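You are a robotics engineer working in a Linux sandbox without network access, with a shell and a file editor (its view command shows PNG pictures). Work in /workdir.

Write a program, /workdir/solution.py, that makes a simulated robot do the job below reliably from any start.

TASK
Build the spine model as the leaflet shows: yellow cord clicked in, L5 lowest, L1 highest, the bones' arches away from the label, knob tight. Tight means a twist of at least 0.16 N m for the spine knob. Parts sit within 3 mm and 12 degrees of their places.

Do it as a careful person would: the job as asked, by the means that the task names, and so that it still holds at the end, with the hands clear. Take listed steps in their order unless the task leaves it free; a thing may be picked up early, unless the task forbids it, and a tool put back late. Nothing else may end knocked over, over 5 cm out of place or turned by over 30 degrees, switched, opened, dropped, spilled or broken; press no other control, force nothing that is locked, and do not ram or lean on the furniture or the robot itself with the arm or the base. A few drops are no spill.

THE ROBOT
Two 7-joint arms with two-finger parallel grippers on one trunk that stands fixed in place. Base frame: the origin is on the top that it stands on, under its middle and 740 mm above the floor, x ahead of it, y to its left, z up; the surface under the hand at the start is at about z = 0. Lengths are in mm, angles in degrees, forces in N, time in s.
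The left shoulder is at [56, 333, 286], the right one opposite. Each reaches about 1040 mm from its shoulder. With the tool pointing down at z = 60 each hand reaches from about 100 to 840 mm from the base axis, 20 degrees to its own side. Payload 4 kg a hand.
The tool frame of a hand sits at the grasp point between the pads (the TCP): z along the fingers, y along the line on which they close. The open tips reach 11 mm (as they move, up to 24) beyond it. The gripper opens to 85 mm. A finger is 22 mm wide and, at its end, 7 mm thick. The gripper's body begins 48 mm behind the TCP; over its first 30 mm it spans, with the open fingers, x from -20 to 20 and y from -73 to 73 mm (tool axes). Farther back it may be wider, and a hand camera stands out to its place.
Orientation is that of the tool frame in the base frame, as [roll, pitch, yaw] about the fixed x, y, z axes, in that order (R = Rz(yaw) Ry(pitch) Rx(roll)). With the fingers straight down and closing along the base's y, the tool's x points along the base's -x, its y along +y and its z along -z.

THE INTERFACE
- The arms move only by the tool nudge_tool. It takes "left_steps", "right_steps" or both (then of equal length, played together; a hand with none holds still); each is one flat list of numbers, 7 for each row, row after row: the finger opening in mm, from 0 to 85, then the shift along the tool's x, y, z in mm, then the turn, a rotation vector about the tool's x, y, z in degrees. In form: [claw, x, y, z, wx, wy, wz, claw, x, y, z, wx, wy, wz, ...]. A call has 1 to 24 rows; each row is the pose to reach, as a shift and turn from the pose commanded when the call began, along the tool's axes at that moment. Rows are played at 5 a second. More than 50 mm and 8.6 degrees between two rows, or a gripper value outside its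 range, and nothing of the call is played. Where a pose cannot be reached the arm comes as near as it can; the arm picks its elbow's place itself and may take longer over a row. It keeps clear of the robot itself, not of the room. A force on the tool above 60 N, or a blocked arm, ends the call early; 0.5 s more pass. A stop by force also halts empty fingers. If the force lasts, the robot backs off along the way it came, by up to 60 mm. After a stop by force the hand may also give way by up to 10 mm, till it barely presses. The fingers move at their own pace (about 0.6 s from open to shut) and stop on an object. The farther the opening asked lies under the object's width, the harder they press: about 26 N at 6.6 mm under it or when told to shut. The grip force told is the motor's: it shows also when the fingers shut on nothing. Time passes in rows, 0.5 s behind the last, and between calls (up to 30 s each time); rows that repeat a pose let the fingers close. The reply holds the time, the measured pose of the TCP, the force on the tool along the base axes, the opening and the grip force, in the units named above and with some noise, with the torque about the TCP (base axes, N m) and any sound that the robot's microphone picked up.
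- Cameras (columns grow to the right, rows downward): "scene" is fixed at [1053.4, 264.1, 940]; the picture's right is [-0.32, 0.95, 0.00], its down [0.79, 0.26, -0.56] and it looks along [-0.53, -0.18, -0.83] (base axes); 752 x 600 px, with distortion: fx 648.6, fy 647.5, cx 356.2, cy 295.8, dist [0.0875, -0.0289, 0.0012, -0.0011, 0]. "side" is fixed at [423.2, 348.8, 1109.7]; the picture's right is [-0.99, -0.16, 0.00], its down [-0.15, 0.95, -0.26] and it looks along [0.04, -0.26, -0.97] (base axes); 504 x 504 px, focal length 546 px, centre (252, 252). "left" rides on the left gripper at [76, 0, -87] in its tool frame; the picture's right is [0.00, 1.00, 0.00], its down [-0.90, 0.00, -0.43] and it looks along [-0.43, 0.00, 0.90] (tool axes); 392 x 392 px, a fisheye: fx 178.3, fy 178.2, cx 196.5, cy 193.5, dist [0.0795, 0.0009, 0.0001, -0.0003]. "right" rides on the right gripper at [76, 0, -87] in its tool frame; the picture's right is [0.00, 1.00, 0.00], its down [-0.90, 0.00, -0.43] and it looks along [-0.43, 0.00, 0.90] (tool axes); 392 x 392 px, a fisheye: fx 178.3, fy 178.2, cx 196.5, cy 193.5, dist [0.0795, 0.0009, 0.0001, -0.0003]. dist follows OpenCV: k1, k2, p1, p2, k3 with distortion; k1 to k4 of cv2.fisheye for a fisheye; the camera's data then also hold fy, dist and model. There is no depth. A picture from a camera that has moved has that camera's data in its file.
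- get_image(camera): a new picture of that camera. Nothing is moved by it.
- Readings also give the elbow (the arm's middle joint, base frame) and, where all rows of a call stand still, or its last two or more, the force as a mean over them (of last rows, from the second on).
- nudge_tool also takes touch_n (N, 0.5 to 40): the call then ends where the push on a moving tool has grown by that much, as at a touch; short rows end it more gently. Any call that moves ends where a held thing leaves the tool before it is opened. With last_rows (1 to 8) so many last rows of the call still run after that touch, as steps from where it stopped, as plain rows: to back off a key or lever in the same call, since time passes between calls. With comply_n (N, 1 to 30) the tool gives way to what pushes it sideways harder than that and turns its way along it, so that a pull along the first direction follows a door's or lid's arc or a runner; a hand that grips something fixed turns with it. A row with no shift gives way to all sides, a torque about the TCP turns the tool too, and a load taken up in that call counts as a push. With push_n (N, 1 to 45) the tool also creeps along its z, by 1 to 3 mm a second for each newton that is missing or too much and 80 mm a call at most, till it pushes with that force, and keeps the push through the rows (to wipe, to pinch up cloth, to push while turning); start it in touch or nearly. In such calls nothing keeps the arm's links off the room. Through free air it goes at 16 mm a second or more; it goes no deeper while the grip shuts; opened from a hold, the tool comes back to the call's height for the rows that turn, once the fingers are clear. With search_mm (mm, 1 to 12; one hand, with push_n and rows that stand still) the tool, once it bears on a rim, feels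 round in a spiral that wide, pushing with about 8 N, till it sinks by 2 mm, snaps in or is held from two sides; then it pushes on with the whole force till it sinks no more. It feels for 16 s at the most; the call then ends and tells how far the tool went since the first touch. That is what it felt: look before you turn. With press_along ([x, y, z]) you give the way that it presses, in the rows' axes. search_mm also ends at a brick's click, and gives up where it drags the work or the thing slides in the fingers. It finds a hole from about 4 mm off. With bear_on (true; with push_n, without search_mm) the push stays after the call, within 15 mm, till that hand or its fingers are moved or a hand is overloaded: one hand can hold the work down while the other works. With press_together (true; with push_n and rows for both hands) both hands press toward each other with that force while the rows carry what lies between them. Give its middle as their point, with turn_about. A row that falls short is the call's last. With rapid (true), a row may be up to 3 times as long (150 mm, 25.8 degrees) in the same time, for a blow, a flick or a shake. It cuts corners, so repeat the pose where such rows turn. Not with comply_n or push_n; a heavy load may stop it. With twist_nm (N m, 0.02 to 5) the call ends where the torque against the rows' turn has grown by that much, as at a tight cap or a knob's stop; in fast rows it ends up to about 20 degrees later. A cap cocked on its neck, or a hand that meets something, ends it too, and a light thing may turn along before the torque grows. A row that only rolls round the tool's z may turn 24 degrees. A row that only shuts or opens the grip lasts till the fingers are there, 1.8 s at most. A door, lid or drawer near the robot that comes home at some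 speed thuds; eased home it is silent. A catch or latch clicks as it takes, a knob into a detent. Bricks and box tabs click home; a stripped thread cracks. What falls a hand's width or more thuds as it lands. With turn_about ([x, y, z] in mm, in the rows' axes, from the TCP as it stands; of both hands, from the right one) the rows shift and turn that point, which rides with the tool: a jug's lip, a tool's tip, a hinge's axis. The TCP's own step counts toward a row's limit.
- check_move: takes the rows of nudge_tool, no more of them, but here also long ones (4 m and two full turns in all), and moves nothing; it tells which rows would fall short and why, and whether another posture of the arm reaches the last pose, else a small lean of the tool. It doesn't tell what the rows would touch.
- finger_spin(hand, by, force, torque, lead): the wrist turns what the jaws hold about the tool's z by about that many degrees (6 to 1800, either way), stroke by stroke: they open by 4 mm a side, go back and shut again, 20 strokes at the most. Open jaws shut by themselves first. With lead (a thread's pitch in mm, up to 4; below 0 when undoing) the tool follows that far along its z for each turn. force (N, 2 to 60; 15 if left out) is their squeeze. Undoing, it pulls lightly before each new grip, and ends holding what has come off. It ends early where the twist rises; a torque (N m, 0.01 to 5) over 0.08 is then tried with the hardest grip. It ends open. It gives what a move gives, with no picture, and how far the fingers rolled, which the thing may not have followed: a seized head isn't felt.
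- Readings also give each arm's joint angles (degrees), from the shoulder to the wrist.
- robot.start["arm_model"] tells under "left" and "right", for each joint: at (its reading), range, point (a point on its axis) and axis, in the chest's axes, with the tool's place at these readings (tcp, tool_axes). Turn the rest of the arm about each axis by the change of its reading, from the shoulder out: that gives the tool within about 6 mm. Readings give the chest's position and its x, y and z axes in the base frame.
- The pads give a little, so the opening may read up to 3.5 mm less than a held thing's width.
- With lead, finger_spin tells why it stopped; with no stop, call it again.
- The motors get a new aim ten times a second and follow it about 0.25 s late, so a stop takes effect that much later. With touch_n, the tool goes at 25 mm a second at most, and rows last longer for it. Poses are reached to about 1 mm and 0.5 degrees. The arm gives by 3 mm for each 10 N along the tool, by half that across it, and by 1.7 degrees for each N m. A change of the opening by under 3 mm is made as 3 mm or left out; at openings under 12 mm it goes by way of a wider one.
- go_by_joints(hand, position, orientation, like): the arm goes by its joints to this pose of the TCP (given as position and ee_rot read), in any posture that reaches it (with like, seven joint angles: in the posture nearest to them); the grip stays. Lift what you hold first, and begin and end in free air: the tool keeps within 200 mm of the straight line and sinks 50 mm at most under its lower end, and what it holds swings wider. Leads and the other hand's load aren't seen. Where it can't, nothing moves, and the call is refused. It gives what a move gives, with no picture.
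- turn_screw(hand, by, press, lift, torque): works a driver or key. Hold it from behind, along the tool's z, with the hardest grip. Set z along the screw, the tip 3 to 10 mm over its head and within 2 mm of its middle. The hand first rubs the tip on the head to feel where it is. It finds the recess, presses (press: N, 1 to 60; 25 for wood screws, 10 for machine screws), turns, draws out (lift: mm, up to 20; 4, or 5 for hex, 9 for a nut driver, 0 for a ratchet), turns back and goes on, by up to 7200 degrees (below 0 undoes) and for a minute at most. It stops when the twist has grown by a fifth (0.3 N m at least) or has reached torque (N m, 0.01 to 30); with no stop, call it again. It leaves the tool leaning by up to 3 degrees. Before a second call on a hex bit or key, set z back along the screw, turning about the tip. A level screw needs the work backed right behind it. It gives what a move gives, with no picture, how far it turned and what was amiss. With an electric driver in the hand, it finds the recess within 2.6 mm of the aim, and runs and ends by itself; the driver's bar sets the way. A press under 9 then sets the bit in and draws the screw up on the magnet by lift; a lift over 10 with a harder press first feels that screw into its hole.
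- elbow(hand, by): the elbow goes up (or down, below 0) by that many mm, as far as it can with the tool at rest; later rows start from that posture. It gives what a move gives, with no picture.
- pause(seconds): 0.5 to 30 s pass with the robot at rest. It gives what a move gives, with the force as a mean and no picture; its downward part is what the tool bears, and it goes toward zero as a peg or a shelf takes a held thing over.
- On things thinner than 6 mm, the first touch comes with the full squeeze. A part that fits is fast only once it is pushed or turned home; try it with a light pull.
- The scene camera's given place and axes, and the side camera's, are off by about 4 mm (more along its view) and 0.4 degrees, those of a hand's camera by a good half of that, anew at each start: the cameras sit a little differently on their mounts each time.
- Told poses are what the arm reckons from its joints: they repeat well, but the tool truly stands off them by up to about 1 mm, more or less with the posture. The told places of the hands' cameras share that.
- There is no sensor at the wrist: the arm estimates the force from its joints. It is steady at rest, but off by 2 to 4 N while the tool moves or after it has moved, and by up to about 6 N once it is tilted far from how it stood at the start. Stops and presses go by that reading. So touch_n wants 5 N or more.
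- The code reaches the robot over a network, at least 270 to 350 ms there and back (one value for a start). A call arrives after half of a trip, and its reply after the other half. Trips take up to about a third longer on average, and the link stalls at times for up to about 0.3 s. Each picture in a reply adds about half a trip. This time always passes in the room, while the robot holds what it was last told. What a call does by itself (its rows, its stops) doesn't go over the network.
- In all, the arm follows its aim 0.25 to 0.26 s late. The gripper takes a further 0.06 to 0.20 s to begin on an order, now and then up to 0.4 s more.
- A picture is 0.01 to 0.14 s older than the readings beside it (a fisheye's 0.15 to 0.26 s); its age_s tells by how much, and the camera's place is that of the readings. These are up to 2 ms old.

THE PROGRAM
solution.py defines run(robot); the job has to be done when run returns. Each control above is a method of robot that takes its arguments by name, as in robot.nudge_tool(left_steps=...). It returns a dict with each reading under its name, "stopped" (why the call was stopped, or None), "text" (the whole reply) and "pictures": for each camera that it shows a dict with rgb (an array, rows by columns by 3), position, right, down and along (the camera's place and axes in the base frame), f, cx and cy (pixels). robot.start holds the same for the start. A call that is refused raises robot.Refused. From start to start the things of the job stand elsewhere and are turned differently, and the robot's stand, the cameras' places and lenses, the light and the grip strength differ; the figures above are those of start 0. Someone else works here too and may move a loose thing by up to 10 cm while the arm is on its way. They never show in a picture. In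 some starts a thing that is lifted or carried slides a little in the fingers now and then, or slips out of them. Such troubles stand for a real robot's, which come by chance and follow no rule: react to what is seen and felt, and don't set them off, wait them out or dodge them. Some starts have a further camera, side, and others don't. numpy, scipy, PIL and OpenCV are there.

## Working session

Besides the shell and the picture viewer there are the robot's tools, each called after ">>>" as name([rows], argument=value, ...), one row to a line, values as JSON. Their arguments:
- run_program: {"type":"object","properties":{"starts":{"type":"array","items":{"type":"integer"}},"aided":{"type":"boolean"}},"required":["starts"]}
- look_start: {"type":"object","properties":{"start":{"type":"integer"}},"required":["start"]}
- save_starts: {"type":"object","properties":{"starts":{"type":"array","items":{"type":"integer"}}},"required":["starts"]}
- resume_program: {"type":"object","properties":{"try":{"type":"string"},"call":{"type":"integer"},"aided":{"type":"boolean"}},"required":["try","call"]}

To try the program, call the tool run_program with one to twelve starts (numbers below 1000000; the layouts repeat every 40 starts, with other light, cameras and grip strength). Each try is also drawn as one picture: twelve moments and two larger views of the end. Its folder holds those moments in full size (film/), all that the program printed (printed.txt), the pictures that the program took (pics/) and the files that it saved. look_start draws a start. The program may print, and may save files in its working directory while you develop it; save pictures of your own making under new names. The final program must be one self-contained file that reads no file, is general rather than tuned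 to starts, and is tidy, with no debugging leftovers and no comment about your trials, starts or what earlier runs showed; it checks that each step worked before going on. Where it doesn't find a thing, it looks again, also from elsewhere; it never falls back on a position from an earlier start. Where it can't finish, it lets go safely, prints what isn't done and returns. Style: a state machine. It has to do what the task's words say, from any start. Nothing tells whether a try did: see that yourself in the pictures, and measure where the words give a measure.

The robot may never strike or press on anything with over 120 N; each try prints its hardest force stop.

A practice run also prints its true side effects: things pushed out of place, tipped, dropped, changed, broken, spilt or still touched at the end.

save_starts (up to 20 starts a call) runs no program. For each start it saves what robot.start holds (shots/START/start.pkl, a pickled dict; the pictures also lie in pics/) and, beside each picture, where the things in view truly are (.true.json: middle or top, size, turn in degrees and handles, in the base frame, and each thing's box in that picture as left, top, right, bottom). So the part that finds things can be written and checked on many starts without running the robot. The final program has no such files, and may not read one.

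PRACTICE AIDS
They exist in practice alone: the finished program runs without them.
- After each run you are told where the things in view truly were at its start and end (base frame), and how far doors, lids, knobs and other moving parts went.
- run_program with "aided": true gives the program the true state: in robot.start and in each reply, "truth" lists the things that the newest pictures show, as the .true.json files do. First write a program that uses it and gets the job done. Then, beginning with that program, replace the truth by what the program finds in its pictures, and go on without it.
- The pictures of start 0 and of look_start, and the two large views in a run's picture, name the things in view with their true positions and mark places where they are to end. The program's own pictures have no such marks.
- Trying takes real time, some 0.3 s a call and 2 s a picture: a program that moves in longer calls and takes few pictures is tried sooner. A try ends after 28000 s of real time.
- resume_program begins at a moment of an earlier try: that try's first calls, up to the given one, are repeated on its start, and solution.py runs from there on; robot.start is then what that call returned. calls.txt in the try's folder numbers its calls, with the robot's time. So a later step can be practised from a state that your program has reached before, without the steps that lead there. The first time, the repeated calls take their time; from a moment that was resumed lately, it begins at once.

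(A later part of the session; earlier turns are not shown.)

```bash
cd /workdir; cat src/40_shapes.py src/50_find.py
```

```text
def oval(width, depth, z=0.0, y=0.0, power=2.4, count=16):
    """Points and outward normals of a level, rounded oval."""
    t = (np.arange(count) + 0.5) * 2 * np.pi / count
    half = np.array([width, depth]) / 2
    xy = half * d / (np.abs(d) ** power).sum(1, keepdims=True) ** (1 / power)
    normal = np.sign(xy) * np.abs(xy / half) ** (power - 1) / half
    normal /= np.linalg.norm(normal, axis=1, keepdims=True)
    return np.c_[xy + [0, y], np.full(count, z)], np.c_[normal, np.zeros(count)]


def ring(*args, **options):
    return oval(*args, **options)[0]


def circle(diameter, z=0.0, count=16):
    return ring(diameter, diameter, z, power=2, count=count)


def oblong(width, depth, z, y=0.0, count=7):
    """Points and outward normals on the sides of a level rectangle."""
    rows = []
    for side in (-1, 1):
        rows += [(t * width, y + side * depth / 2, z, 0, side, 0) for t in np.linspace(-0.35, 0.35, count)]
        rows += [(side * width / 2, y + t * depth, z, side, 0, 0) for t in np.linspace(-0.25, 0.25, 5)]
    return np.array(rows, float)[:, :3], np.array(rows, float)[:, 3:]


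def mirrored(*points):
    return np.array([(side * x, y, z) for x, y, z in points for side in (-1, 1)], float)


def column(low, high):
    return np.arange(low, high + 1, 7.0)[:, None] * UP


def silhouette(eye, upper, lower):
    """The outermost points of two level ovals as seen from the eye, and which of them face away from it."""
    flat = [eye + (points - eye) * eye[2] / (eye[2] - points[:, 2:]) for points, _ in (upper, lower)]
    outer = ((flat[0] - flat[1]) * upper[1]).sum(1, keepdims=True) > 0
    points, normals = np.where(outer, upper[0], lower[0]), np.where(outer, upper[1], lower[1])
    return points, normals, ((eye - points) * normals).sum(1) < 0.08 * eye[2]


class Shape:
    """A kind of thing. Its origin is under its hole and its local +y is its back.

    probes: (look, weight, points) by which it is known; around: points of the table beside it;
    solid: points that the hand has to keep clear of; period: the turn after which it looks the same."""

    period = 360.0
    middle = np.zeros(3)

    def image(self, picture):
        return picture.rgb[..., 2]

    def shown(self, picture, points, normals):
        return picture.sees(points)

    def off_pads(self, picture, points):
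        """Which points of a held outline lie clear of the pads, whose shade shifts the edge."""
        return np.abs((points - picture.data["position"]) @ picture.data["right"]) < 0.41 * picture.opening

    def hole(self):
        points, normals = oblong(10.6, 7.6, self.height)
        return points, -normals

    def outline(self, eye, held):
        points, normals = (np.concatenate(side) for side in zip(*self.edges(eye, held)))
        return points, normals, np.cross(UP, normals)


class Disc(Shape):
    name, height, radius, period = "disc", 9.0, 25.0, 180.0
    probes = [("blue", 1.0, ring(35, 21, 9))]
    around = ring(60, 44)
    solid = np.r_[ring(49, 33, 9, count=24), ring(25, 16, 9, count=8)]

    def edges(self, eye, held):
        points, normals, far = silhouette(eye, *(oval(48.8, 32.7, z, power=2.45, count=48) for z in (9, 0)))
        return [(points[far | held], normals[far | held]), self.hole()]


class Vertebra(Shape):
    height, radius = 24.0, 48.0
    middle = np.array([0.0, 25.0, 0.0])
    around = np.r_[np.roll(ring(68, 48), -7, axis=0)[:10],
                   mirrored((35, 15, 0), (33, 44, 0), (22, 56, 0), (14, 66, 0))]
    arch = np.r_[mirrored((13, 22, 20), (13, 30, 20), (7, 40, 20), (22, 27, 20), (18, 38, 26)),
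                 [[0, 46, 18], [0, 52, 18]]]
    probes = [("pale", 1.0, ring(34, 22, 24, count=12)), ("pale", 1.2, arch),
              ("dull", 0.3, np.array([[0.0, 27.0, 20.0]]))]

    def __init__(self, level, span, tip_colour):
        self.name, self.tip_colour = f"L{level}", np.array(tip_colour)
        self.width, self.depth = 41.1 + 2.9 * level, 31.0 + level
        self.tips = np.r_[mirrored((span - 5, 30, 20)), [[0, 63, 14]]]
        self.solid = np.r_[ring(self.width, self.depth, 24, count=24), ring(25, 16, 24, count=8), self.arch + 3 * UP,
                           mirrored((span, 31, 22), (span - 7, 30, 22), (28, 28, 22), (4, 60, 20)), [[0, 68, 18]]]

    def edges(self, eye, held):
        points, normals, far = silhouette(eye, *(oval(self.width, self.depth, z, power=2.35, count=48)
                                                 for z in (24, 0)))
        front, canal = points[:, 1] < 0.25 * self.depth, np.abs(points[:, 0]) < 7
        free = (front & (far | held)) | (canal & far)
        return [(points[free], normals[free]), self.hole()]


class Sacrum(Shape):
    name, height, radius = "sacrum", 36.0, 45.0
    middle = np.array([0.0, 11.0, 0.0])
    socket = np.array([0.0, 28.0, 36.0])
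    probes = [("pale", 1.0, np.r_[ring(72, 46, 36, 11, count=20), mirrored((18, 11, 36))]),
              ("pale", 0.2, np.array([[0.0, -8.0, 36.0], [0.0, 19.0, 36.0]])),
              ("dull", 0.2, np.array([[0.0, 0.0, 36.0], [0.0, 29.0, 36.0]]))]
    around = ring(104, 72, 0, 11)
    solid = np.r_[ring(89, 56, 33, 11, count=32), ring(45, 28, 36, 11, count=10)]

    def edges(self, eye, held):
        points, normals, far = silhouette(eye, oval(80, 55.4, 36, 11.2, 2.5, 48), oval(89, 55.4, 30.5, 11.2, 2.5, 48))
        rim, outward = oval(12, 12, power=2, count=20)
        return [(points[far], normals[far]), self.hole(), (rim + self.socket, -outward)]


class Knob(Shape):
    name, height, radius, period = "knob", 15.0, 15.0, 0.0
    probes = [("dark", 1.0, circle(20, 15, 12)), ("brass", 0.3, circle(7, 15, 6))]
    around = circle(42)
    solid = circle(30, 15)

    def image(self, picture):
        return picture.rgb[..., 0] + 0.5 * (picture.rgb[..., 1] - picture.rgb[..., 2])

    def edges(self, eye, held):
        points, normals, far = silhouette(eye, *(oval(29, 29, z, power=2, count=24) for z in (15, 0)))
        bore, outward = oval(6.3, 6.3, 15, power=2, count=10)
        return [oval(10.8, 10.8, 15, power=2, count=20), (bore, -outward), (points[far | held], -normals[far | held])]


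class Stand(Shape):
    name, height, radius = "stand", 20.0, 62.0
    stud_top, shoulder = 242.0, 218.0
    probes = [("dark", 1.0, np.r_[circle(104, 20)[:10], circle(56, 20, 8)]),
              ("cream", 0.5, mirrored((6, -43, 20), (14, -43, 20), (23, -43, 20)))]
    around = circle(142, 0, 24)
    solid = np.r_[circle(124, 20, 48), circle(95, 20, 24)]

    def image(self, picture):
        return 2 * (picture.rgb[..., 2] - picture.rgb[..., 0])

    def shown(self, picture, points, normals):
        inside = picture.sample(picture.looks["dark"], points - 9 * normals)
        outside = picture.sample(picture.looks["wood"], points + 9 * normals)
        return picture.sees(points) & (inside > 0.4) & (outside > 0.4)

    def edges(self, eye, held):
        return [silhouette(eye, *(oval(124, 124, z, power=2, count=72) for z in (20, 0)))[:2]]


class Label(Shape):
    face = np.array([(x, y, 20.0) for x in range(-24, 25, 8) for y in (-46, -40)])
    around = np.r_[mirrored((5, -54, 20), (14, -53, 20), (33, -42, 20), (8, -32, 20), (22, -32, 20))]

    def image(self, picture):
        return picture.rgb[..., 0]

    def edges(self, eye, held):
        return [oblong(56, 12, 20, -43, count=15)]


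class Cord(Shape):
    name, height, radius, period = "cord", 179.0, 28.0, 0.0
    probes = [("yellow", 1.0, column(40, 170))]
    solid = column(0, 179)
    block = np.r_[circle(56, 26, 24), circle(30, 26, 8)]

    def image(self, picture):
        return 2 * (picture.rgb[..., 1] - picture.rgb[..., 2])

    def off_pads(self, picture, points):
        return points[:, 2] < points[:, 2].min() + 135

    def outline(self, eye, held):
        toward = heading(bearing(eye))
        side = np.cross(UP, toward)
        rows = [(z * UP + 4.5 * s * side, s * side, UP) for z in np.linspace(12 if held else 36, 150, 14)
                for s in (-1, 1)]
        for z, way in [(174.5, -toward)] + [(4.5, toward)] * held:
            view = (z * UP - eye) / np.linalg.norm(z * UP - eye)
            out = way - (way @ view) * view
            for angle in np.radians(np.linspace(-40, 40, 5)):
                normal = np.cos(angle) * out / np.linalg.norm(out) + np.sin(angle) * side
                rows.append((z * UP + 4.5 * normal, normal, np.cross(view, normal)))
        return tuple(np.array(rows).transpose(1, 0, 2))


DISC, SACRUM, KNOB, STAND, LABEL, CORD = Disc(), Sacrum(), Knob(), Stand(), Label(), Cord()
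VERTEBRAE = [Vertebra(5, 44, (0.02, 0.45)), Vertebra(4, 42, (-0.22, 0.42)), Vertebra(3, 45, (-0.33, -0.06)),
             Vertebra(2, 41, (0.04, -0.14)), Vertebra(1, 37, (0.25, 0.11))]


CELL = 4.0
TABLE = np.stack(np.broadcast_arrays(np.arange(-40, 1120, CELL)[:, None], np.arange(-420, 420, CELL), 0.0), -1)


def likeness(picture, shape, spots, yaws):
    """How much each spot and turn looks like the shape, from 0 to 1."""
    turns = np.array([turn("z", yaw) for yaw in yaws])

    def seen(look, local):
        points = spots[:, None, None] + np.einsum("tij,nj->tni", turns, local - shape.middle)
        return picture.sample(picture.looks[look], points)

    inside = sum(share * seen(look, points).mean(-1) for look, share, points in shape.probes)
    beside = np.maximum(seen("wood", shape.around), seen("wood", shape.around + shape.height * UP)).mean(-1)
    return (inside / sum(probe[1] for probe in shape.probes) * beside) ** 1.5


def match(picture, shape, seed, span=12.0):
    """How much the best place near the seed looks like the shape, and that place."""
    centre, yaws = at(seed, 0), np.arange(0, max(shape.period, 1), 15.0)
    for step in (span / 3, span / 9):
        grid = np.arange(-3, 3.1) * step
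        spots = np.array([centre + [x, y, 0] for x in grid for y in grid])
        scores = likeness(picture, shape, spots, yaws)
        best = yaws[np.argmax(scores.max(0))]
        turned = wrap(yaws - best, max(shape.period, 1))
        top = np.maximum(scores - scores.max() + 0.04, 0) * (np.abs(turned) < 40)
        centre, yaw = top.sum(1) @ spots / top.sum(), best + top.sum(0) @ turned / top.sum()
        yaws = yaw + (np.arange(-12, 12.1, 3) if shape.period else np.zeros(1))
    return float(scores.max()), Place(centre - turn("z", yaw) @ shape.middle, yaw)


def shows(picture, shape, spot):
    points = at(spot, shape.height) + circle(2 * shape.radius)
    return picture.steepness(at(spot, 0)) > 0.58 and picture.sees(points).mean() > 0.9


def views_of(pictures, shape, spot):
    """The pictures that show the spot, the steepest view first."""
    return sorted((picture for picture in pictures if shows(picture, shape, spot)),
                  key=lambda picture: -picture.steepness(at(spot, 0)))


def measure(picture, thing, span=9.0):
    """The fit of a thing's outline near its known place, or None where it is not there."""
    shape = thing.shape
    if shape is STAND:
        fit = Fit(picture, STAND, thing.place, ON_TABLE[:2], (5, 3, 1.5))
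    elif shape is CORD:
        fit = Fit(picture, CORD, thing.place, ON_TABLE[:2], (6, 3, 1.5))
    else:
        score, place = match(picture, shape, thing.centre(), span)
        if score < 0.35:
            return None
        fit = Fit(picture, shape, place)
    return fit if fit.share > 0.3 else None


def find_all(pictures, shape):
    """Every place that may hold the shape, as (likeness, place), the likeliest first."""
    seeds, sigma = [], shape.radius / CELL / 2
    for picture in pictures:
        points = TABLE + shape.height * UP
        chart = picture.sample(picture.looks[shape.probes[0][0]], points) * picture.sees(points)
        blobs = ndimage.gaussian_filter(chart, sigma) - ndimage.gaussian_filter(chart, 2.2 * sigma)
        for spot in points[(blobs == ndimage.maximum_filter(blobs, int(3 * sigma))) & (blobs > 0.12)]:
            if shows(picture, shape, spot) and all(apart(spot, other) > 10 for other in seeds):
                seeds.append(spot)
    matches = []
    for seed in seeds:
        pair = [match(picture, shape, seed, 8 + shape.radius / 4) for picture in views_of(pictures, shape, seed)[:2]]
        score, place = max(pair, key=lambda m: m[0])
        matches.append((0.75 * score + 0.25 * min(m[0] for m in pair), place))
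    found = []
    for score, place in sorted(matches, key=lambda m: -m[0]):
        if all(apart(place(shape.middle), other(shape.middle)) > shape.radius for _, other in found):
            found.append((score, place))
    return found


def colour_misfit(picture, shape, place):
    """How far the colour of a vertebra's three tips is from that of the shape."""
    points = place(shape.tips[:, None] + np.r_[circle(5, count=6), circle(10, count=8)])
    colours = np.stack([picture.sample(picture.red, points), picture.sample(picture.blue, points)], -1)
    plain = np.array([-0.08, 0.12])
    way = (shape.tip_colour - plain) / np.linalg.norm(shape.tip_colour - plain)
    along = (colours - plain) @ way
    aside = np.abs((colours - plain) @ [-way[1], way[0]])
    return -float(np.sort(along - 2 * aside, axis=1)[:, -3:].mean())


def find_cord(pictures):
    """How much the likeliest place looks like the cord standing in its block, and that place."""
    def score(spots):
        total, count = 0.0, 0.0
        for picture in pictures:
            shaft, over = spots[..., None, :] + column(42, 178)[::2], spots[..., None, :] + column(200, 214)
            total += (picture.sample(picture.looks["yellow"], shaft) * picture.sees(shaft)).mean(-1)
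            total -= 0.3 * picture.sample(picture.looks["yellow"], over).mean(-1)
            count += picture.sees(shaft).mean(-1)
        return total / np.maximum(count, 0.8 * min(len(pictures), 2))

    spots = TABLE.reshape(-1, 3)
    centre = spots[np.argmax(score(spots))]
    spots = centre + np.array([(x, y, 0) for x in range(-6, 7) for y in range(-6, 7)])
    scores = score(spots)
    return float(scores.max()), Place(at(spots[scores > scores.max() - 0.05].mean(0), 6))


def table_chart(pictures, look):
    """A look as the pictures show it on the table, steep views counting most."""
    total, weights = 0.0, 1e-3
    for picture in pictures:
        weight = picture.sees(TABLE) * (picture.position[2] / np.linalg.norm(TABLE - picture.position, axis=2)) ** 6
        total, weights = total + weight * picture.sample(picture.looks[look], TABLE), weights + weight
    return total / weights


def find_leaflet(pictures):
    """How well the leaflet's front edge shows on the table, and the place of its middle."""
    chart = (table_chart(pictures, "pale") - table_chart(pictures, "wood")).astype(np.float32)
    grid = np.arange(-60, 61) * CELL
    best = (-1.0, None)
    for yaw in np.arange(0, 360, 2.0):
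        x, y = (np.add.outer(grid * axis[0], grid * axis[1]) for axis in turn("z", yaw).T[:2])
        face = (np.abs(x) < 208) & (y > 2) & (y < 40)
        table = (np.abs(x) < 235) & (y > -22) & (y < 14) & ((np.abs(x) > 214) | (y < -2))
        scores = cv2.filter2D(chart, -1, (face / face.sum() - table / table.sum()) / 2, borderType=cv2.BORDER_CONSTANT)
        if scores.max() > best[0]:
            best = (float(scores.max()), Place(TABLE.reshape(-1, 3)[scores.argmax()], yaw))
    return best


def measure_stand(picture, place):
    """The stand's place near the given one, or None, and whether the label has confirmed it."""
    base = measure(picture, Thing(STAND, place))
    if base is None:
        return None, False
    label = Fit(picture, LABEL, base.place, np.r_[ON_TABLE[2:], [[*base.place.R[:, 1], 0, 0, 0]]])
    note('stand', base.place.p, base.share, label.place.p, label.place.yaw, label.share)  # DEV
    return (label.place, True) if label.share > 0.75 else (base.place, False)


def find_stand(pictures, known=None):
    """The stand's place, wherever it is and however it is turned, or None."""
    seeds = [place for score, place in find_all(pictures, STAND)[:2] if score > 0.25]
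    for seed in [known] * (known is not None) + seeds:
        for picture in views_of(pictures, STAND, seed.p):
            place, _ = measure_stand(picture, seed)
            if place is not None:
                turned = max((Place(place.p, yaw) for yaw in range(0, 360, 3)), key=lambda q:
                             picture.sample(picture.looks["cream"], q(LABEL.face)).mean()
                             + picture.sample(picture.looks["dark"], q(LABEL.around)).mean())
                place, confirmed = measure_stand(picture, turned)
                if confirmed:
                    return place
    return None


def measure_hold(picture, shape, place, p, R):
    """The place of a held part in the tool frame (p, R). It counts as level unless it has plainly slid."""
    def fitted(freedoms, start):
        return Fit(picture, shape, start, np.c_[freedoms[:, :3] @ R.T, freedoms[:, 3:] @ R.T], (6, 4, 2.5, 1.5), pivot)

    pivot = p + 14 * R[:, 2]
    freedoms = AS_SWUNG if shape is CORD else AS_SLID
    fit = fitted(freedoms, place)
    if fit.share < 0.6:
        starts = [place.moved(np.r_[R @ [x, 0, z], tilt * R[:, 1]], pivot)
                  for x, z, tilt in product((-4, 0, 4), (0, 5), (-14, -5, 5, 14))]
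        fit = max([fit] + [fitted(freedoms, start) for start in starts], key=lambda fit: fit.share)
    before, after = place.within(p, R), fit.place.within(p, R)
    tilt = Rotation.from_matrix(after.R @ before.R.T).as_rotvec(degrees=True)[1]
    note('held', shape.name, fit.share, after.p - before.p, Rotation.from_matrix(after.R @ before.R.T).as_rotvec(degrees=True))  # DEV
    if shape is not CORD and abs(tilt) < 2.6 and abs(after.p[2] - before.p[2]) < 2.6:
        fit = max(fitted(AS_GRIPPED, place), fit, key=lambda f: f.share - 0.2 * (f is fit))
    return fit.place.within(p, R)


def find_mount(pictures, things, mount):
    """The camera mount with which the pictures agree on where the things are. Corrects their places too."""
    for _ in range(2):
        fits = {thing: list(filter(None, (measure(picture, thing)
                                          for picture in views_of(pictures, thing.shape, thing.centre()))))
                for thing in things}
        things = sorted((thing for thing in things if len(fits[thing]) > 1), key=lambda thing: -len(fits[thing]))[:7]
        if len(things) < 2:
            raise Setback("too little is in view to check the camera")
        places, mount, scatter = agree([fits[thing] for thing in things], mount)
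        for thing, place in zip(things, places):
            thing.place = Place(place.p, thing.place.yaw if thing.shape is STAND else place.yaw)
        for picture in pictures:
            picture.remount(mount)
    note('mount', mount, scatter, [(t.shape.name, len(fits[t])) for t in things])  # DEV
    if scatter > 0.5:
        raise Setback("the camera's pictures do not agree")
    return mount


def is_seated(picture, shape, place):
    """Whether the picture shows the part at its place on the stand."""
    look, _, points = shape.probes[0]
    score = picture.sample(picture.looks[look], place(points)).mean()
    note('seated', shape.name, score, -colour_misfit(picture, shape, place) if shape in VERTEBRAE else '')  # DEV
    return score > 0.55 and (shape not in VERTEBRAE or colour_misfit(picture, shape, place) < 0)


def find_parts(pictures, wanted, stand):
    """The wanted parts on the table, as far as the pictures show them."""
    kinds = [shape if shape not in VERTEBRAE else VERTEBRAE[2] for shape in wanted if shape is not CORD]
    candidates = [(score + 0.15 * (kind is SACRUM), Thing(kind, place)) for kind in set(kinds)
                  for score, place in find_all(pictures, kind) if score > 0.42]
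    things = []
    for _, thing in sorted(candidates, key=lambda candidate: -candidate[0]):
        free = all(apart(thing.centre(), other.centre()) > 0.7 * max(thing.shape.radius, other.shape.radius) + 8
                   for other in things)
        if thing.shape in kinds and free and apart(thing.centre(), stand.p) > STAND.radius:
            kinds.remove(thing.shape)
            things.append(thing)
    bones, levels = [thing for thing in things if thing.shape in VERTEBRAE], [s for s in wanted if s in VERTEBRAE]
    misfits = [[np.mean([colour_misfit(picture, shape, bone.place)
                         for picture in views_of(pictures, shape, bone.centre())[:2]] or 0) for shape in levels]
               for bone in bones]
    for bone, level in zip(*linear_sum_assignment(np.reshape(misfits, (len(bones), len(levels))))):
        bones[bone].shape = levels[level]
    if CORD in wanted:
        score, place = find_cord(pictures)
        things += [Thing(CORD, place)] * (score > 0.55)
    return things
```

```bash
cd /workdir; cat src/60_plan.py
```

```text
def finger_reach(opening):
    """How far the fingertips stand beyond the TCP."""
    return np.sqrt(57 ** 2 - (opening / 2 - 5.5) ** 2) - 32.6


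def hand_boxes(opening):
    """The hand as boxes in the tool frame (low corner, high corner), mirrored about y = 0."""
    half, tip = opening / 2, finger_reach(opening)
    return np.array([[(-11, half, tip - 37), (11, half + 8.5, tip)],
                     [(-19, -1, -48), (19, min(half + 32, 75), tip - 33)],
                     [(-20, -1, -80), (20, 73, -48)],
                     [(-38, -1, -100), (38, 66, -78)],
                     [(-47, -1, -360), (47, 47, -100)],
                     [(38, -1, -135), (102, 20, -75)],
                     [(0, -1, -175), (82, 47, -125)]])


def padded(points, margin):
    return np.c_[points, np.full(len(points), margin)]


ROBOT_BODY = np.concatenate([padded(column(0, 600)[::3], 28)]
                            + [padded(column(0, 300)[::3] + [60, y, 0], 48) for y in (-330, 330)])


def hand_gap(pose, opening, obstacles):
    """The least room between the hand and the obstacles or the table; below 0 they are too near."""
    boxes, obstacles = hand_boxes(opening), np.r_[obstacles, ROBOT_BODY]
    lowest = pose.p[2] + (boxes[1:] * pose.R[2]).min(1).sum(1).min() - 8
    local = (obstacles[:, :3] - pose.p) @ pose.R
    local[:, 1] = np.abs(local[:, 1])
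    outside = np.maximum(np.maximum(boxes[:, None, 0] - local, local - boxes[:, None, 1]), 0)
    return min(lowest + 10 * (lowest > 0), float((np.linalg.norm(outside, axis=2) - obstacles[:, 3]).min()))


def point_gap(points, obstacles):
    return float((distance.cdist(points, obstacles[:, :3]) - obstacles[:, 3]).min())


def path_gap(arm, path, opening, obstacles, load=None):
    """The least room along a path for the hand, the arm and a load given in the tool frame."""
    gap, tall = np.inf, obstacles[obstacles[:, 2] > 100]
    for a, b in zip(path, path[1:]):
        for pose in line(a, b, 16.0):
            gap = min(gap, hand_gap(pose, opening, obstacles), point_gap(arm.links(pose), tall) - 46)
            if load is not None:
                gap = min(gap, point_gap(pose.p + load @ pose.R.T, np.r_[obstacles, ROBOT_BODY]) - 5)
            if gap < 0:
                return gap
    return gap


class Grip:
    """A way to hold a part: where the pads meet it, the hand's turn and tilt, and the fingertips' height."""

    def __init__(self, point, yaw, width, floor, opening, tilt=0.0, skew=0.0, slack=2.0, effort=0.0):
        self.point, self.yaw, self.tilt, self.skew = np.array(point, float), yaw + skew, tilt, skew
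        self.width, self.floor, self.opening, self.slack = width, floor, opening, slack
        self.effort = effort + abs(tilt) / 20 + (skew / 15) ** 2 + max(tilt, 0) / 25

    def pose(self, place):
        """The tool pose that has the middle of the pads, at the height of the contact, on the point."""
        yaw, angle = place.yaw + self.yaw, np.radians(abs(self.tilt))
        depth, slope = self.point[2] - self.floor, max(np.tan(angle), 1e-6)
        middle = (min(depth / slope, 22 / np.cos(angle) - depth * slope) - depth * slope) / 2
        tip = place(at(self.point, self.floor + 11 * np.sin(angle)))
        tip = tip + np.sign(self.tilt) * (11 * np.cos(angle) - middle) * heading(yaw)
        return Pose(tip, yaw, self.tilt).back(finger_reach(self.width))

    def holds(self, width):
        return abs(width - self.width) < self.slack


def working_grips(shape):
    """Grips from above that let the part be put in its place."""
    if shape is DISC:
        return [Grip((0, 0, 5), yaw, 48.8, 1.2, 60) for yaw in (90, 270)]
    if shape is SACRUM:
        return [Grip((0, 11, 28), yaw, 55.2, 13, 72) for yaw in (0, 180)]
    if shape is KNOB:
        return [Grip((0, 0, 8), yaw, 29.2, 2, 44) for yaw in range(0, 360, 20)]
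    if shape is CORD:
        return [Grip((0, 0, 167), yaw, 8.0, 153, 32, slack=3) for yaw in range(0, 360, 20)]
    return [Grip((0, 0, 14), yaw, shape.width - 0.1, 5, shape.width + 14, slack=1.4, effort=effort)
            for yaw, effort in ((90, 0.0), (270, 0.6))]


def fetching_grips(shape):
    """Any grips that will do to carry the part to a better spot."""
    if shape is DISC:
        handles = [((0, 0, 5), 90, 45, 1.2, 60, 8), ((0, 0, 5), 0, 37, 1.2, 50, 8)]
    elif shape is SACRUM:
        handles = [((0, 11, 28), 0, 62, 12, 82, 10)]
    elif shape is KNOB:
        handles = [((0, 0, 8), yaw, 29, 2, 44, 3) for yaw in (0, 60, 120)]
    elif shape is CORD:
        handles = []
    else:
        handles = [((0, -1, 14), 90, shape.width - 2, 4, shape.width + 12, 5), ((0, 64, 13), 90, 10, 3, 30, 7),
                   ((43, 32, 19.5), 10, 9, 3, 24, 6.5), ((-43, 32, 19.5), -10, 9, 3, 24, 6.5)]
    return [Grip(point, yaw + flip, width, floor, opening, tilt, skew, slack)
            for point, yaw, width, floor, opening, slack in handles for flip in (0, 180)
            for tilt in (0, -15, -25, -35, -42, -49, -56, -63, 15, 30, 45) for skew in range(-32, 33, 8)]


class Layout:
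    """What is known of the things on the table and on the stand."""

    def __init__(self):
        self.loose, self.built = [], []
        self.stand = self.leaflet = self.block = self.bare = None

    def seat(self):
        """The height at which the next part comes to rest on the rod."""
        return STAND.height + sum(shape.height for shape in self.built if shape is not CORD)

    def on_stand(self, z, local=(0, 0, 0), turned=0.0):
        return Place(at(self.stand(local), z), self.stand.yaw + turned)

    def next_place(self):
        """Where the next part is to end."""
        if STEPS[len(self.built)] is CORD:
            return self.on_stand(CORD_SEAT, SACRUM.socket)
        return self.on_stand(self.seat())

    def model(self):
        parts, z = [padded(self.stand(STAND.solid), 3), padded(self.stand(column(28, 242)), 14)], STAND.height
        for shape in self.built:
            if shape is CORD:
                parts.append(Thing(CORD, self.on_stand(CORD_SEAT, SACRUM.socket)).solid(14))
            else:
                parts.append(Thing(shape, self.on_stand(z)).solid(8))
                z += shape.height
        return np.concatenate(parts)

    def obstacles(self, without=None):
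        """Points to keep clear of, each with its margin."""
        parts = [self.model()]
        parts += [thing.solid(14 if thing.shape is CORD else 2.5) for thing in self.loose if thing is not without]
        if self.block is not None:
            parts.append(padded(self.block(CORD.block), 4))
        if self.leaflet is not None:
            parts.append(padded(self.leaflet(LEAFLET), 17))
        return np.concatenate(parts)

    def free_spots(self, thing):
        """Bare spots of the table with room around them for the hand, whichever way the thing lies."""
        obstacles = np.r_[self.obstacles(thing), ROBOT_BODY]
        spots = TABLE[self.bare][::7]
        room = distance.cdist(spots[:, :2], obstacles[:, :2]) - obstacles[:, 3]
        needed = np.where(obstacles[:, 2] > 60, 125, thing.shape.radius + 28)
        return spots[(room > needed).all(1) & (spots[:, 0] > 200)]


class Plan:
    """How one part is picked up, and where the hand then takes it: to the stand or, as a fetch, to a better spot."""

    def __init__(self, arm, thing, grip, effort):
        self.arm, self.thing, self.grip, self.effort = arm, thing, grip, effort
        self.fetch = False
        self.way_out = None

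    @property
    def grasp(self):
        return self.arm.wound(self.grip.pose(self.thing.place))

    def way_in(self, layout):
        """The way to the grasp, or None where something stands in it."""
        grasp, obstacles = self.grasp, layout.obstacles(self.thing)
        hover = grasp.back(HOVER)
        way = self.arm.route(self.arm.pose, hover)
        clear = (path_gap(self.arm, [hover, grasp], self.grip.opening, obstacles) > 0
                 and path_gap(self.arm, way, 85, np.r_[obstacles, self.thing.solid(1)]) > 0)
        return way + [grasp] if clear else None

    def ways_out(self, layout, arms, start):
        """Clear ways for the held part, the best first."""
        grasp, shape, obstacles = self.grasp, self.thing.shape, layout.obstacles(self.thing)
        load = (self.thing.place(np.r_[shape.solid, shape.solid * [1, 1, 0]]) - grasp.p) @ grasp.R
        for goal in islice(goals_on_table(layout, arms, self), 3) if self.fetch else goals_on_stand(layout, self):
            ways = ([start] + way for way in self.ways_to(goal, start, layout.stand))
            yield from islice((way for way in ways if path_gap(self.arm, way if self.fetch else way[:-1],
                                                               self.grip.width, obstacles, load) > 0), 2)

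    def ways_to(self, goal, start, stand):
        """A part is carried low and raised only beside the stand. The cord hangs too low to pass over the rod."""
        arm, side = self.arm, bearing(start.p - stand.p)
        if self.fetch:
            goal = goal.moved(LIFT * UP)
            yield arm.arc(start, goal)
        elif self.thing.shape is CORD:
            sweep = wrap(bearing(goal.p - stand.p) - side)
            stops = [Pose(at(stand.p, 285) + 45 * heading(side + share * sweep), goal.yaw)
                     for share in np.linspace(0, 1, 2 + int(abs(sweep) / 40))]
            yield arm.route(start, stops[0]) + stops[1:] + line(stops[-1], goal)
        else:
            for reach, turned in product((125, 160, 200), (0, 35, -35, 70, -70)):
                spot = at(stand.p, start.p[2]) + reach * heading(side + turned)
                stop = Pose(spot, bearing(spot - arm.shoulder) + arm.sign * arm.roll(goal))
                if reach < apart(start.p, stand.p) and arm.reaches(stop):
                    yield arm.arc(start, stop) + arm.route(stop, goal)
        yield arm.route(start, goal)


def plans_for(layout, arms, thing, grips):
    """The plans that leave the hand room at the part, the easiest first."""
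    others = layout.obstacles(thing)
    near = others[np.linalg.norm(others[:, :2] - thing.place.p[:2], axis=1) < 420]
    near, tall = np.r_[near, thing.solid(0.8)], others[others[:, 2] > 100]
    plans = []
    for arm in arms:
        for grip in grips:
            plan = Plan(arm, thing, grip, grip.effort + 0.7 * arm.parked)
            grasp = plan.grasp
            if not (arm.reaches(grasp) and arm.reaches(grasp.back(HOVER))):
                continue
            if min(hand_gap(grasp, grip.opening, near), point_gap(arm.links(grasp), tall) - 46) > 0:
                room = min(hand_gap(grasp, grip.opening, others), point_gap(arm.links(grasp), tall) - 60)
                plan.effort += max(0, 1 - room / 12) + max(0, abs(arm.roll(grasp) - 150) - 150) / 15
                plan.effort += max(0, 1 - (arm.span - arm.stretch(grasp)) / 20)
                plans.append(plan)
    return sorted(plans, key=lambda plan: plan.effort)


def goals_on_stand(layout, plan):
    """The hand's poses that hold the part just above its way onto the stand."""
    shape, grip = plan.thing.shape, plan.grip
    if shape is CORD:
        places = [layout.on_stand(SOCKET_TOP + 14, SACRUM.socket, 270 + skew - grip.yaw) for skew in (0, -16, 16)]
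    elif shape is KNOB:
        facing = bearing(layout.stand.p - plan.arm.shoulder) - layout.stand.yaw - grip.yaw
        places = [layout.on_stand(OVER_STUD, turned=facing + plan.arm.sign * roll) for roll in (180, 120, 240)]
    else:
        places = [layout.on_stand(OVER_STUD, turned=turned) for turned in np.arange(0, 360, shape.period)]
        places.sort(key=lambda place: abs(wrap(place.yaw + grip.yaw - layout.stand.yaw - 90)))
    return [pose for pose in (plan.arm.wound(grip.pose(place)) for place in places)
            if plan.arm.reaches(pose) and abs(plan.arm.roll(pose) - 150) < 174]


def goals_on_table(layout, arms, plan):
    """The hand's poses that set a fetched part down where an arm that works at the stand can pick it up."""
    arm, thing = plan.arm, plan.thing
    workers = [a for a in arms if a.reaches(Pose(at(layout.stand.p, OVER_STUD + 35), 0))]
    spots = [spot for spot in layout.free_spots(thing) if any(300 < apart(spot, a.shoulder) < 670 for a in workers)]
    obstacles = layout.obstacles(thing)
    for spot in sorted(spots, key=lambda spot: apart(spot, thing.centre()))[:400:4]:
        swing = bearing(spot - arm.shoulder) - bearing(thing.centre() - arm.shoulder)
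        for yaw in thing.place.yaw + swing + np.array([0, 30, -30]):
            pose = arm.wound(plan.grip.pose(Place(spot - turn("z", yaw) @ thing.shape.middle, yaw)))
            if arm.reaches(pose) and apart(arm.wrist(pose), arm.shoulder) > 290 and abs(arm.roll(pose) - 150) < 165:
                way = [pose.moved(LIFT * UP), pose, pose.back(HOVER)]
                if path_gap(arm, way, plan.grip.opening, obstacles) > 4:
                    yield pose
                    break


def options(layout, arms, things):
    """Plans for any one of the things: first those that go straight to the stand, then fetches."""
    plans = [plan for thing in things for plan in plans_for(layout, arms, thing, working_grips(thing.shape))]
    plans.sort(key=lambda plan: plan.effort + min(apart(plan.thing.centre(), layout.stand.p), 200) / 40)
    yield from (plan for plan in plans if goals_on_stand(layout, plan))
    for thing in things:
        for plan in plans_for(layout, arms, thing, fetching_grips(thing.shape))[:40]:
            plan.fetch = True
            yield plan


def close_views(layout, arm):
    """Sets of poses from which the camera sees one thing from nearby and from three sides, the best set first."""
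    sets = []
    for thing in layout.loose:
        facing = bearing(thing.centre() - arm.shoulder)
        poses = [Pose(at(thing.centre(), thing.shape.height + 55), facing + arm.sign * roll) for roll in (30, 150, 270)]
        if thing.shape is not CORD and 330 < apart(thing.centre(), arm.shoulder) < 640:
            room = path_gap(arm, [arm.above(poses[0])] + poses + [arm.above(poses[2])], 85, layout.obstacles())
            sets += [(min(room, 30) + 25 * (thing.shape is DISC), poses)] * (room > 8)
    return [poses for _, poses in sorted(sets, key=lambda entry: -entry[0])]
```

```bash
cd /workdir; cat src/70_job.py
```

```text
SURVEY_POSES = [Pose([240, -120, 330], 180), Pose([290, 170, 330], 180), Pose([500, 40, 330], 180),
                Pose([650, 100, 305], 165, -25), Pose([420, -50, 330], 90)]
FURTHER_POSES = [Pose([330, -60, 330], 0), Pose([400, 230, 330], 0), Pose([430, 220, 330], 270),
                 Pose([660, 250, 320], 180, -30), Pose([560, -30, 330], 140, -20)]
OFFSETS = [(0, 0), (0, 0), (0, 1), (0, -1), (1.8, 0), (-1.8, 0), (0, 2), (0, -2), (2, 1.3), (-2, -1.3), (2, -1.3), (-2, 1.3)]
WIGGLES = [(0, 0, 0), (0, 0.8, 0), (0, -0.8, 0), (0, 0, 4), (0, 0, -4), (1.2, 0, 0), (-1.2, 0, 0)]
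LOWEST_HAND = 198.0
TWIST = 0.25
PATIENCE = 8


class State(Enum):
    SURVEY = auto()
    CHOOSE = auto()
    CALIBRATE = auto()
    APPROACH = auto()
    PICK = auto()
    CARRY = auto()
    SET_DOWN = auto()
    THREAD = auto()
    PLUG_IN = auto()
    TIGHTEN = auto()
    CHECK = auto()
    RECOVER = auto()
    GIVE_UP = auto()
    FINISH = auto()
    END = auto()


class Job:
    """The state machine. Each state is the method of its name, which returns the next state."""

    def __init__(self, robot):
        self.robot = robot
        self.arms = [Arm(robot, "left"), Arm(robot, "right")]
        self.layout = Layout()
        self.plan = None
        self.hold = None
        self.setbacks = self.choices = 0
        self.reviewed = False

    def run(self):
        state = State.SURVEY
        while state is not State.END:
            try:
                state = getattr(self, state.name.lower())()
            except (Setback, self.robot.Refused) as setback:
                print(f"Setback in {state.name.lower()}: {setback}.")
                self.setbacks += 1
                if state in (State.GIVE_UP, State.FINISH):
                    state = State.FINISH if state is State.GIVE_UP else State.END
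                else:
                    state = State.RECOVER if self.setbacks <= PATIENCE else State.GIVE_UP

    # States

    def survey(self):
        """Looks over the whole table, and from further places while something is missing."""
        layout, arm = self.layout, self.use(self.arms[0])
        wanted, pictures, stand = STEPS[len(layout.built):], [], None
        for pose in SURVEY_POSES + FURTHER_POSES:
            arm.travel(arm.wound(pose), opening=85)
            pictures.append(arm.look())
            if len(pictures) >= len(SURVEY_POSES):
                stand = stand or find_stand(pictures, layout.stand)
                layout.loose = find_parts(pictures, wanted, stand) if stand else []
                if stand and len(layout.loose) == len(wanted):
                    break
        if stand is None:
            raise Setback("the stand and its label are not to be seen")
        score, leaflet = find_leaflet(pictures)
        layout.stand, layout.leaflet = stand, leaflet if score > 0.55 else layout.leaflet
        layout.block = next((thing.place for thing in layout.loose if thing.shape is CORD), layout.block)
        layout.bare = ndimage.binary_erosion(table_chart(pictures, "wood") > 0.6, iterations=14)
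        note('survey', len(pictures), layout.stand.p, layout.stand.yaw, 'leaflet', score, leaflet.p, leaflet.yaw, [(t.shape.name, t.centre()[:2]) for t in layout.loose])  # DEV
        return State.CHOOSE

    def choose(self):
        """Takes the leaflet's next part, and finds an arm, a grip and a way for it."""
        layout = self.layout
        if len(layout.built) == len(STEPS):
            return State.FINISH
        shape = STEPS[len(layout.built)]
        things = [thing for thing in layout.loose if thing.shape is shape]
        self.choices += 1
        if self.choices > 2 * PATIENCE:
            raise Setback(f"no headway with the {shape.name}")
        self.arm.rise()
        for plan in options(layout, self.arms, things):
            way_in = plan.way_in(layout)
            if way_in and self.use(plan.arm).can(way_in):
                for plan.way_out in plan.ways_out(layout, self.arms, plan.grasp.moved(LIFT * UP)):
                    if plan.arm.can(way_in + plan.way_out):
                        self.plan = plan
                        note('plan', shape.name, plan.arm.name, 'fetch' * plan.fetch, plan.grip.point, plan.grip.yaw, plan.grip.tilt, plan.grasp.p, plan.arm.roll(plan.grasp), plan.way_out[-1].p, plan.arm.roll(plan.way_out[-1]), sum(q.p[2] > 290 for q in plan.way_out), len(plan.way_out))  # DEV
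                        return State.APPROACH if plan.arm.calibrated else State.CALIBRATE
            note('  rejected', shape.name, plan.arm.name, plan.fetch, plan.grip.yaw, plan.grip.tilt, bool(way_in), plan.arm.roll(plan.grasp))  # DEV
        raise Setback(f"the {shape.name} is {'out of reach' if things else 'not to be seen'}")

    def calibrate(self):
        """Finds how the camera sits on the hand, from pictures of the same things from several sides."""
        layout, arm, pictures = self.layout, self.arm, []
        poses = next((poses for poses in close_views(layout, arm) if arm.can(arm.route(arm.pose, poses[0]) + poses)), [])
        if poses:
            arm.travel(arm.above(poses[0]), opening=85)
            pictures.append(arm.look())
            if not self.undisturbed(pictures[0], poses[0].p):
                return State.SURVEY
            for pose in poses + [arm.above(poses[-1])]:
                arm.move(line(arm.pose, pose))
                pictures.append(arm.look())
        for roll in (30, 150, 270):
            pose = arm.above(Pose(layout.stand.p, bearing(layout.stand.p - arm.shoulder) + arm.sign * roll))
            if arm.can(arm.route(arm.pose, pose)):
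                arm.travel(pose, opening=85)
                pictures.append(arm.look())
        stand = Thing(STAND, layout.stand)
        arm.mount = find_mount(pictures, [stand] + [thing for thing in layout.loose if thing.shape is not CORD], arm.mount)
        arm.calibrated, layout.stand = True, stand.place
        return State.CHOOSE

    def approach(self):
        """Goes to the part, looking on the way whether all is still where it was."""
        plan, arm, thing = self.plan, self.arm, self.plan.thing
        hover = plan.grasp.back(HOVER)
        arm.travel(arm.above(hover), opening=85)
        if not self.undisturbed(arm.look(), thing.centre()):
            return State.SURVEY
        arm.move(line(arm.pose, hover))
        picture = arm.look()
        fit = measure(picture, thing)
        if fit is None:
            raise Setback(f"the {thing.shape.name} is not where it was")
        if thing.shape in VERTEBRAE:
            levels = [shape for shape in VERTEBRAE if shape not in self.layout.built]
            if min(levels, key=lambda shape: colour_misfit(picture, shape, fit.place)) is not thing.shape:
                raise Setback(f"this is not the {thing.shape.name}")
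        shift = apart(fit.place.p, thing.place.p)
        turned = wrap(fit.place.yaw - thing.place.yaw, thing.shape.period) if thing.shape.period else 0.0
        note('near', thing.shape.name, fit.place.p - thing.place.p, turned, fit.share)  # DEV
        thing.place = Place(fit.place.p, thing.place.yaw + turned)
        clear = hand_gap(plan.grasp, plan.grip.opening, self.layout.obstacles(thing)) > -2
        return State.PICK if clear and shift < 8 and abs(turned) < 10 and abs(plan.grasp.yaw - hover.yaw) < 20 else State.CHOOSE

    def pick(self):
        """Closes on the part and lifts it."""
        plan, arm, thing = self.plan, self.arm, self.plan.thing
        grasp = plan.grasp
        above = grasp.back(HOVER - 2)
        arm.follow(line(arm.pose, above, 5) + [above] + line(above, grasp, 5), opening=plan.grip.opening, touch_n=9)
        if np.linalg.norm(arm.measured()[0] - grasp.p) > 3:
            raise Setback(f"the hand met something at the {thing.shape.name}")
        width = arm.grip(0)
        note('grip', thing.shape.name, width, arm.measured()[0] - grasp.p)  # DEV
        if not plan.grip.holds(width):
            raise Setback(f"the grip on the {thing.shape.name} is {width:.1f} mm wide")
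        self.hold = thing.place.within(*arm.measured())
        self.hold.p[1] = thing.place.within(grasp.p, grasp.R).p[1]
        self.bring(line(arm.pose, grasp.moved(LIFT * UP), 15))
        return State.CARRY

    def carry(self):
        plan = self.plan
        self.bring(line(self.arm.pose, plan.way_out[1]) + plan.way_out[2:])
        if plan.fetch:
            return State.SET_DOWN
        return State.PLUG_IN if plan.thing.shape is CORD else State.THREAD

    def set_down(self):
        """Puts the held part on the table."""
        plan, arm = self.plan, self.arm
        arm.go(arm.pose.moved((0.5 - LIFT) * UP), step=5, touch_n=8)
        self.check_grip()
        place = self.held()
        self.let_go(plan.grip.opening)
        plan.thing.place = Place(at(place.p, 0), place.yaw)
        arm.move(line(arm.pose, arm.pose.back(HOVER)))
        note('down', place.p, place.yaw)  # DEV
        return State.CHOOSE

    def thread(self):
        """Brings the part's hole over the stud and lowers it, trying a little aside where it lands on the stud."""
        arm, shape = self.arm, self.plan.thing.shape
        for x, y in OFFSETS:
            self.sight()
            stand, yaw = self.layout.stand, self.held().yaw
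            target = Place(stand([x, y, 0]), yaw - (wrap(yaw - stand.yaw, shape.period) if shape.period else 0.0))
            self.bring(line(arm.pose, self.aim(target, OVER_STUD - 5), 15))
            foot = self.lower(target, STAND.stud_top - 10, step=2, touch=7)
            note('stud', shape.name, (x, y), stand.R.T @ (self.held().p - stand.p), arm.read('force'))  # DEV
            if foot > STAND.stud_top - 2.5:
                self.hold.p[2] += foot - STAND.stud_top
            elif shape is KNOB:
                return State.TIGHTEN
            elif self.slide_on(target):
                self.let_go(self.plan.grip.width + 10)
                return State.CHECK
            self.raise_to(OVER_STUD)
        raise Setback(f"the {shape.name} does not go onto the rod")

    def plug_in(self):
        """Pushes the cord into the sacrum's socket until it snaps in."""
        layout, arm = self.layout, self.arm
        for x, y in OFFSETS:
            beside = layout.stand(SACRUM.socket + [18, 6, 0])
            self.bring(line(arm.pose, arm.pose.moved(at(beside - self.held().p, 0)), 20))
            sacrum = Fit(self.sight(), SACRUM, layout.on_stand(STAND.height), ON_TABLE * [[0.2], [0.2], [0.5]])
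            target = Place(sacrum.place(SACRUM.socket + [x, y, 0]), self.held().yaw)
            note('socket', target.p - layout.stand(SACRUM.socket), sacrum.share, wrap(sacrum.place.yaw - layout.stand.yaw))  # DEV
            self.bring(line(arm.pose, self.aim(target, SOCKET_TOP + 10), 15))
            foot = self.lower(target, CORD_SEAT - 2, step=2, touch=8)
            note('cord', (x, y), self.held().p - at(target.p, 0), arm.read('force'))  # DEV
            if foot < SOCKET_TOP - 5:
                arm.go(arm.pose.moved(-14 * UP), step=1, touch_n=24)
                note('push', self.held().p - at(target.p, 0), arm.read('force'))  # DEV
                if "snap" in arm.reply["text"]:
                    self.let_go(30)
                    return State.CHECK
            self.raise_to(SOCKET_TOP + 16)
        raise Setback("the cord does not snap in")

    def tighten(self):
        """Spins the knob down the stud until the twist is reached twice running."""
        arm, tight = self.arm, False
        self.hold = None
        for _ in range(8):
            reply = arm.spin(40 if tight else 1800, lead=1, torque=TWIST, force=15)
            note('spin', reply.get('fingers rolled'), reply['stopped'], arm.measured()[0], arm.read('ft_torque'))  # DEV
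            reached = "twist" in (reply["stopped"] or "")
            if tight and reached:
                return State.CHECK
            tight = reached
        raise Setback("the knob does not get tight")

    def check(self):
        """Looks whether the part has come to rest in its place."""
        layout, arm, thing = self.layout, self.arm, self.plan.thing
        arm.rise()
        for turned in (0, 70, 70):
            yaw = arm.pose.yaw + arm.sign * turned * (1 if arm.roll(arm.pose) < 150 else -1)
            arm.travel(arm.above(Pose(layout.stand.p - 50 * heading(yaw), yaw)), opening=85)
            if is_seated(arm.look(), thing.shape, layout.next_place()):
                layout.loose.remove(thing)
                layout.built.append(thing.shape)
                self.setbacks, self.choices, self.reviewed = 0, 0, False
                return State.CHOOSE
        raise Setback(f"the {thing.shape.name} is not in its place")

    def recover(self):
        """Gets the hand free, setting down what it still holds, and starts over with a fresh look."""
        if self.find_room():
            return State.CARRY
        return State.SURVEY

    def give_up(self):
        if self.find_room():
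            self.carry()
            self.set_down()
        return State.FINISH

    def finish(self):
        left = ", ".join(shape.name for shape in STEPS[len(self.layout.built):])
        print(f"Not done: {left}." if left else "The spine model is built.")
        self.arm.rise()
        self.arm.park()
        return State.END

    # Moving and holding

    def use(self, arm):
        """Gives the table to this arm."""
        for other in self.arms:
            if other is not arm:
                other.park()
        self.arm = arm
        return arm

    def held(self):
        return self.hold.carried(*self.arm.measured())

    def aim(self, target, z):
        """The tool pose that has the held part upright over the target, with its foot at z."""
        pose = pose_like(np.zeros(3), target.R @ self.hold.R.T, self.arm.pose.yaw)
        return pose.moved(at(target.p, z) - pose.R @ self.hold.p)

    def bring(self, path):
        arrived = self.arm.follow(path)
        self.check_grip()
        if not arrived:
            raise Setback(f"the {self.plan.thing.shape.name} did not get where it was sent")

    def lower(self, target, z, step, touch):
        """Lowers the held part until its foot is at z or it touches. Returns the foot's height."""
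        foot = self.held().p[2]
        self.arm.follow(line(self.arm.pose, self.aim(target, foot), step)
                        + line(self.aim(target, foot), self.aim(target, z), step), touch_n=touch)
        self.check_grip()
        return self.held().p[2]

    def raise_to(self, z):
        self.bring(line(self.arm.pose, self.arm.pose.moved((z - self.held().p[2]) * UP), 8))

    def slide_on(self, target):
        """Takes a part that is on the stud down the rod as far as the hand can go, with a wiggle where it catches."""
        depth = max(self.layout.seat() + 0.5, LOWEST_HAND - self.arm.measured()[0][2] + self.held().p[2])
        for x, y, turned in WIGGLES:
            foot = self.lower(Place(target([x, y, 0]), target.yaw + turned), depth, step=4, touch=10)
            note('rod', (x, y, turned), target.R.T @ (self.held().p - target.p), depth, self.arm.read('force'))  # DEV
            if foot < max(depth + 2, STAND.shoulder - 8):
                return True
            self.raise_to(foot + 4)
        return False

    def check_grip(self):
        if not self.plan.grip.holds(self.arm.width()) or "left the tool" in self.arm.reply["text"]:
            self.hold = None
            raise Setback(f"the {self.plan.thing.shape.name} has slipped from the fingers")

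    def let_go(self, opening):
        self.arm.grip(opening)
        self.hold = None

    def find_room(self):
        """Raises the hand. Where it holds a part, plans a way to a free spot for it and returns True."""
        arm, plan = self.arm, self.plan
        if self.hold is None:
            if arm.opening == 0 and arm.width() > 1:
                arm.grip(min(arm.width() + 10, 85))
            arm.rise()
            return False
        arm.rise()
        self.check_grip()
        plan.fetch = True
        for plan.way_out in plan.ways_out(self.layout, self.arms, arm.pose):
            if arm.can(plan.way_out):
                return True
        plan.way_out = [arm.pose] + arm.route(arm.pose, plan.grasp.moved(LIFT * UP))
        return True

    # Looking

    def sight(self):
        """Measures the stand, and how the part lies in the fingers, in one picture."""
        arm, layout, shape = self.arm, self.layout, self.plan.thing.shape
        picture = arm.look()
        stand, confirmed = measure_stand(picture, layout.stand)
        if stand is None:
            raise Setback("the stand is not where it was")
        if confirmed or apart(stand.p, layout.stand.p) > 1.5:
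            layout.stand = stand
        p, R = arm.measured()
        self.hold = measure_hold(picture, shape, self.held(), p, R)
        return picture

    def undisturbed(self, picture, spot):
        """Whether the tall things, and all things near the spot, are still where they were seen."""
        layout = self.layout
        for thing in [] if self.reviewed else layout.loose + [Thing(STAND, layout.stand)]:
            centre, tall = thing.centre(), layout.obstacles(thing)
            if apart(centre, spot) < (330 if thing.shape in (STAND, CORD) else 200) and shows(picture, thing.shape, centre):
                hidden = point_gap(np.linspace(centre, picture.position, 30), tall[tall[:, 2] > 60]) < 12
                if (thing.shape is STAND or not hidden) and measure(picture, thing) is None:
                    print(f"The {thing.shape.name} seems to have been moved.")
                    note('MOVED', thing.shape.name, centre)  # DEV
                    self.reviewed = True
                    return False
        return True


def run(robot):
    Job(robot).run()
```

```bash
cd /workdir; ls runs | tail -8; cat runs/019*/printed.txt | cut -c1-330 | head -70; tail -60 solution.py
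```

```text
015_start0
016_start0
017_start0
018_start1
018_start2
018_start3
018_start4
019_start2
_follow = Arm.follow
def _follow2(self, *a, **k):
    ok = _follow(self, *a, **k)
    extra = [x for x in self.reply['text'].split('chest axes')[-1].split('\n')[1:] if x and 'changed by as much' not in x]
    if extra: note('  reply', _J.get('s'), self.measured()[0], self.width(), [x[:150] for x in extra])
    return ok
Arm.follow = _follow2

def _wrap_state(name):
    f = getattr(Job, name)
    def g(self):
        _J['s'] = name
        try: return f(self)
        except (Setback, self.robot.Refused) as e:
            note('SETBACK', name, e); raise
    setattr(Job, name, g)
for _s in State:
    if _s is not State.END: _wrap_state(_s.name.lower())


def run(robot):
    j = _J['j'] = Job(robot); t0 = _tm.time()
    try:
        j.run()
    except Exception:
        print(_tb.format_exc()[-900:]); note(_tb.format_exc())
    note('real', _tm.time() - t0)
    _pk.dump(_PICS, open('pics.pkl', 'wb'))


def run(robot):
    import time
    j=_J['j']=Job(robot); arm=j.arms[0]
    def sw(arm):
        w=arm.wrist(arm.pose); e=arm.read('elbow'); a=(w-arm.shoulder)/np.linalg.norm(w-arm.shoulder)
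        up=UP-a[2]*a; up/=np.linalg.norm(up); d=e-arm.shoulder
        return float(np.degrees(np.arctan2(d@np.cross(up,a),d@up)))*arm.sign
    def st(n,arm): note(n,arm.name[0],arm.pose.p,'roll',arm.roll(arm.pose),'sw',sw(arm),arm.read('joint angles').round(),[x[:90] for x in arm.reply['text'].split('chest axes')[-1].split('\n')[1:]])
    def byj(arm,pose):
        az=bearing(pose.p-arm.shoulder)
        t=time.time()
        try:
            arm.reply=robot.go_by_joints(hand=arm.name,position=list(map(float,pose.p)),orientation=list(map(float,Rotation.from_matrix(pose.R).as_euler('xyz',degrees=True))),like=[-arm.sign*az,20,0,80,0,80,180-arm.roll(pose)])
            arm.adopt()
        except robot.Refused as e: note('refused',e)
        note('took',time.time()-t)
    for a in j.arms:
        st('start',a); a.go(a.pose.level(380))
    R=j.arms[1]
    byj(R,Pose(at(R.shoulder, 380) + 470 * heading(R.sign * 62), R.sign * 212)); st('park',R)
    byj(arm,arm.wound(Pose([290,170,380],180))); st('byj',arm)
    for p in SURVEY_POSES: arm.follow(arm.route(arm.pose,arm.wound(p))); st('survey',arm)
    for reset in (0,1):
      for x,y,roll in ((300,170,30),(450,320,320),(420,-60,20),(300,170,300),(650,330,10)):
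        q=Pose([x,y,120],bearing(np.array([x,y,0])-arm.shoulder)+roll)
        c=arm.can(arm.route(arm.pose,q))
        arm.follow(arm.route(arm.pose,arm.above(q))); st(f'top can={c}',arm)
        if reset:
            t=time.time(); arm.reply=robot.elbow(hand='left',by=300); arm.adopt(); st(f' elbow {time.time()-t:.1f}',arm)
        arm.go(q); st('  low',arm); arm.go(arm.above(q))
```

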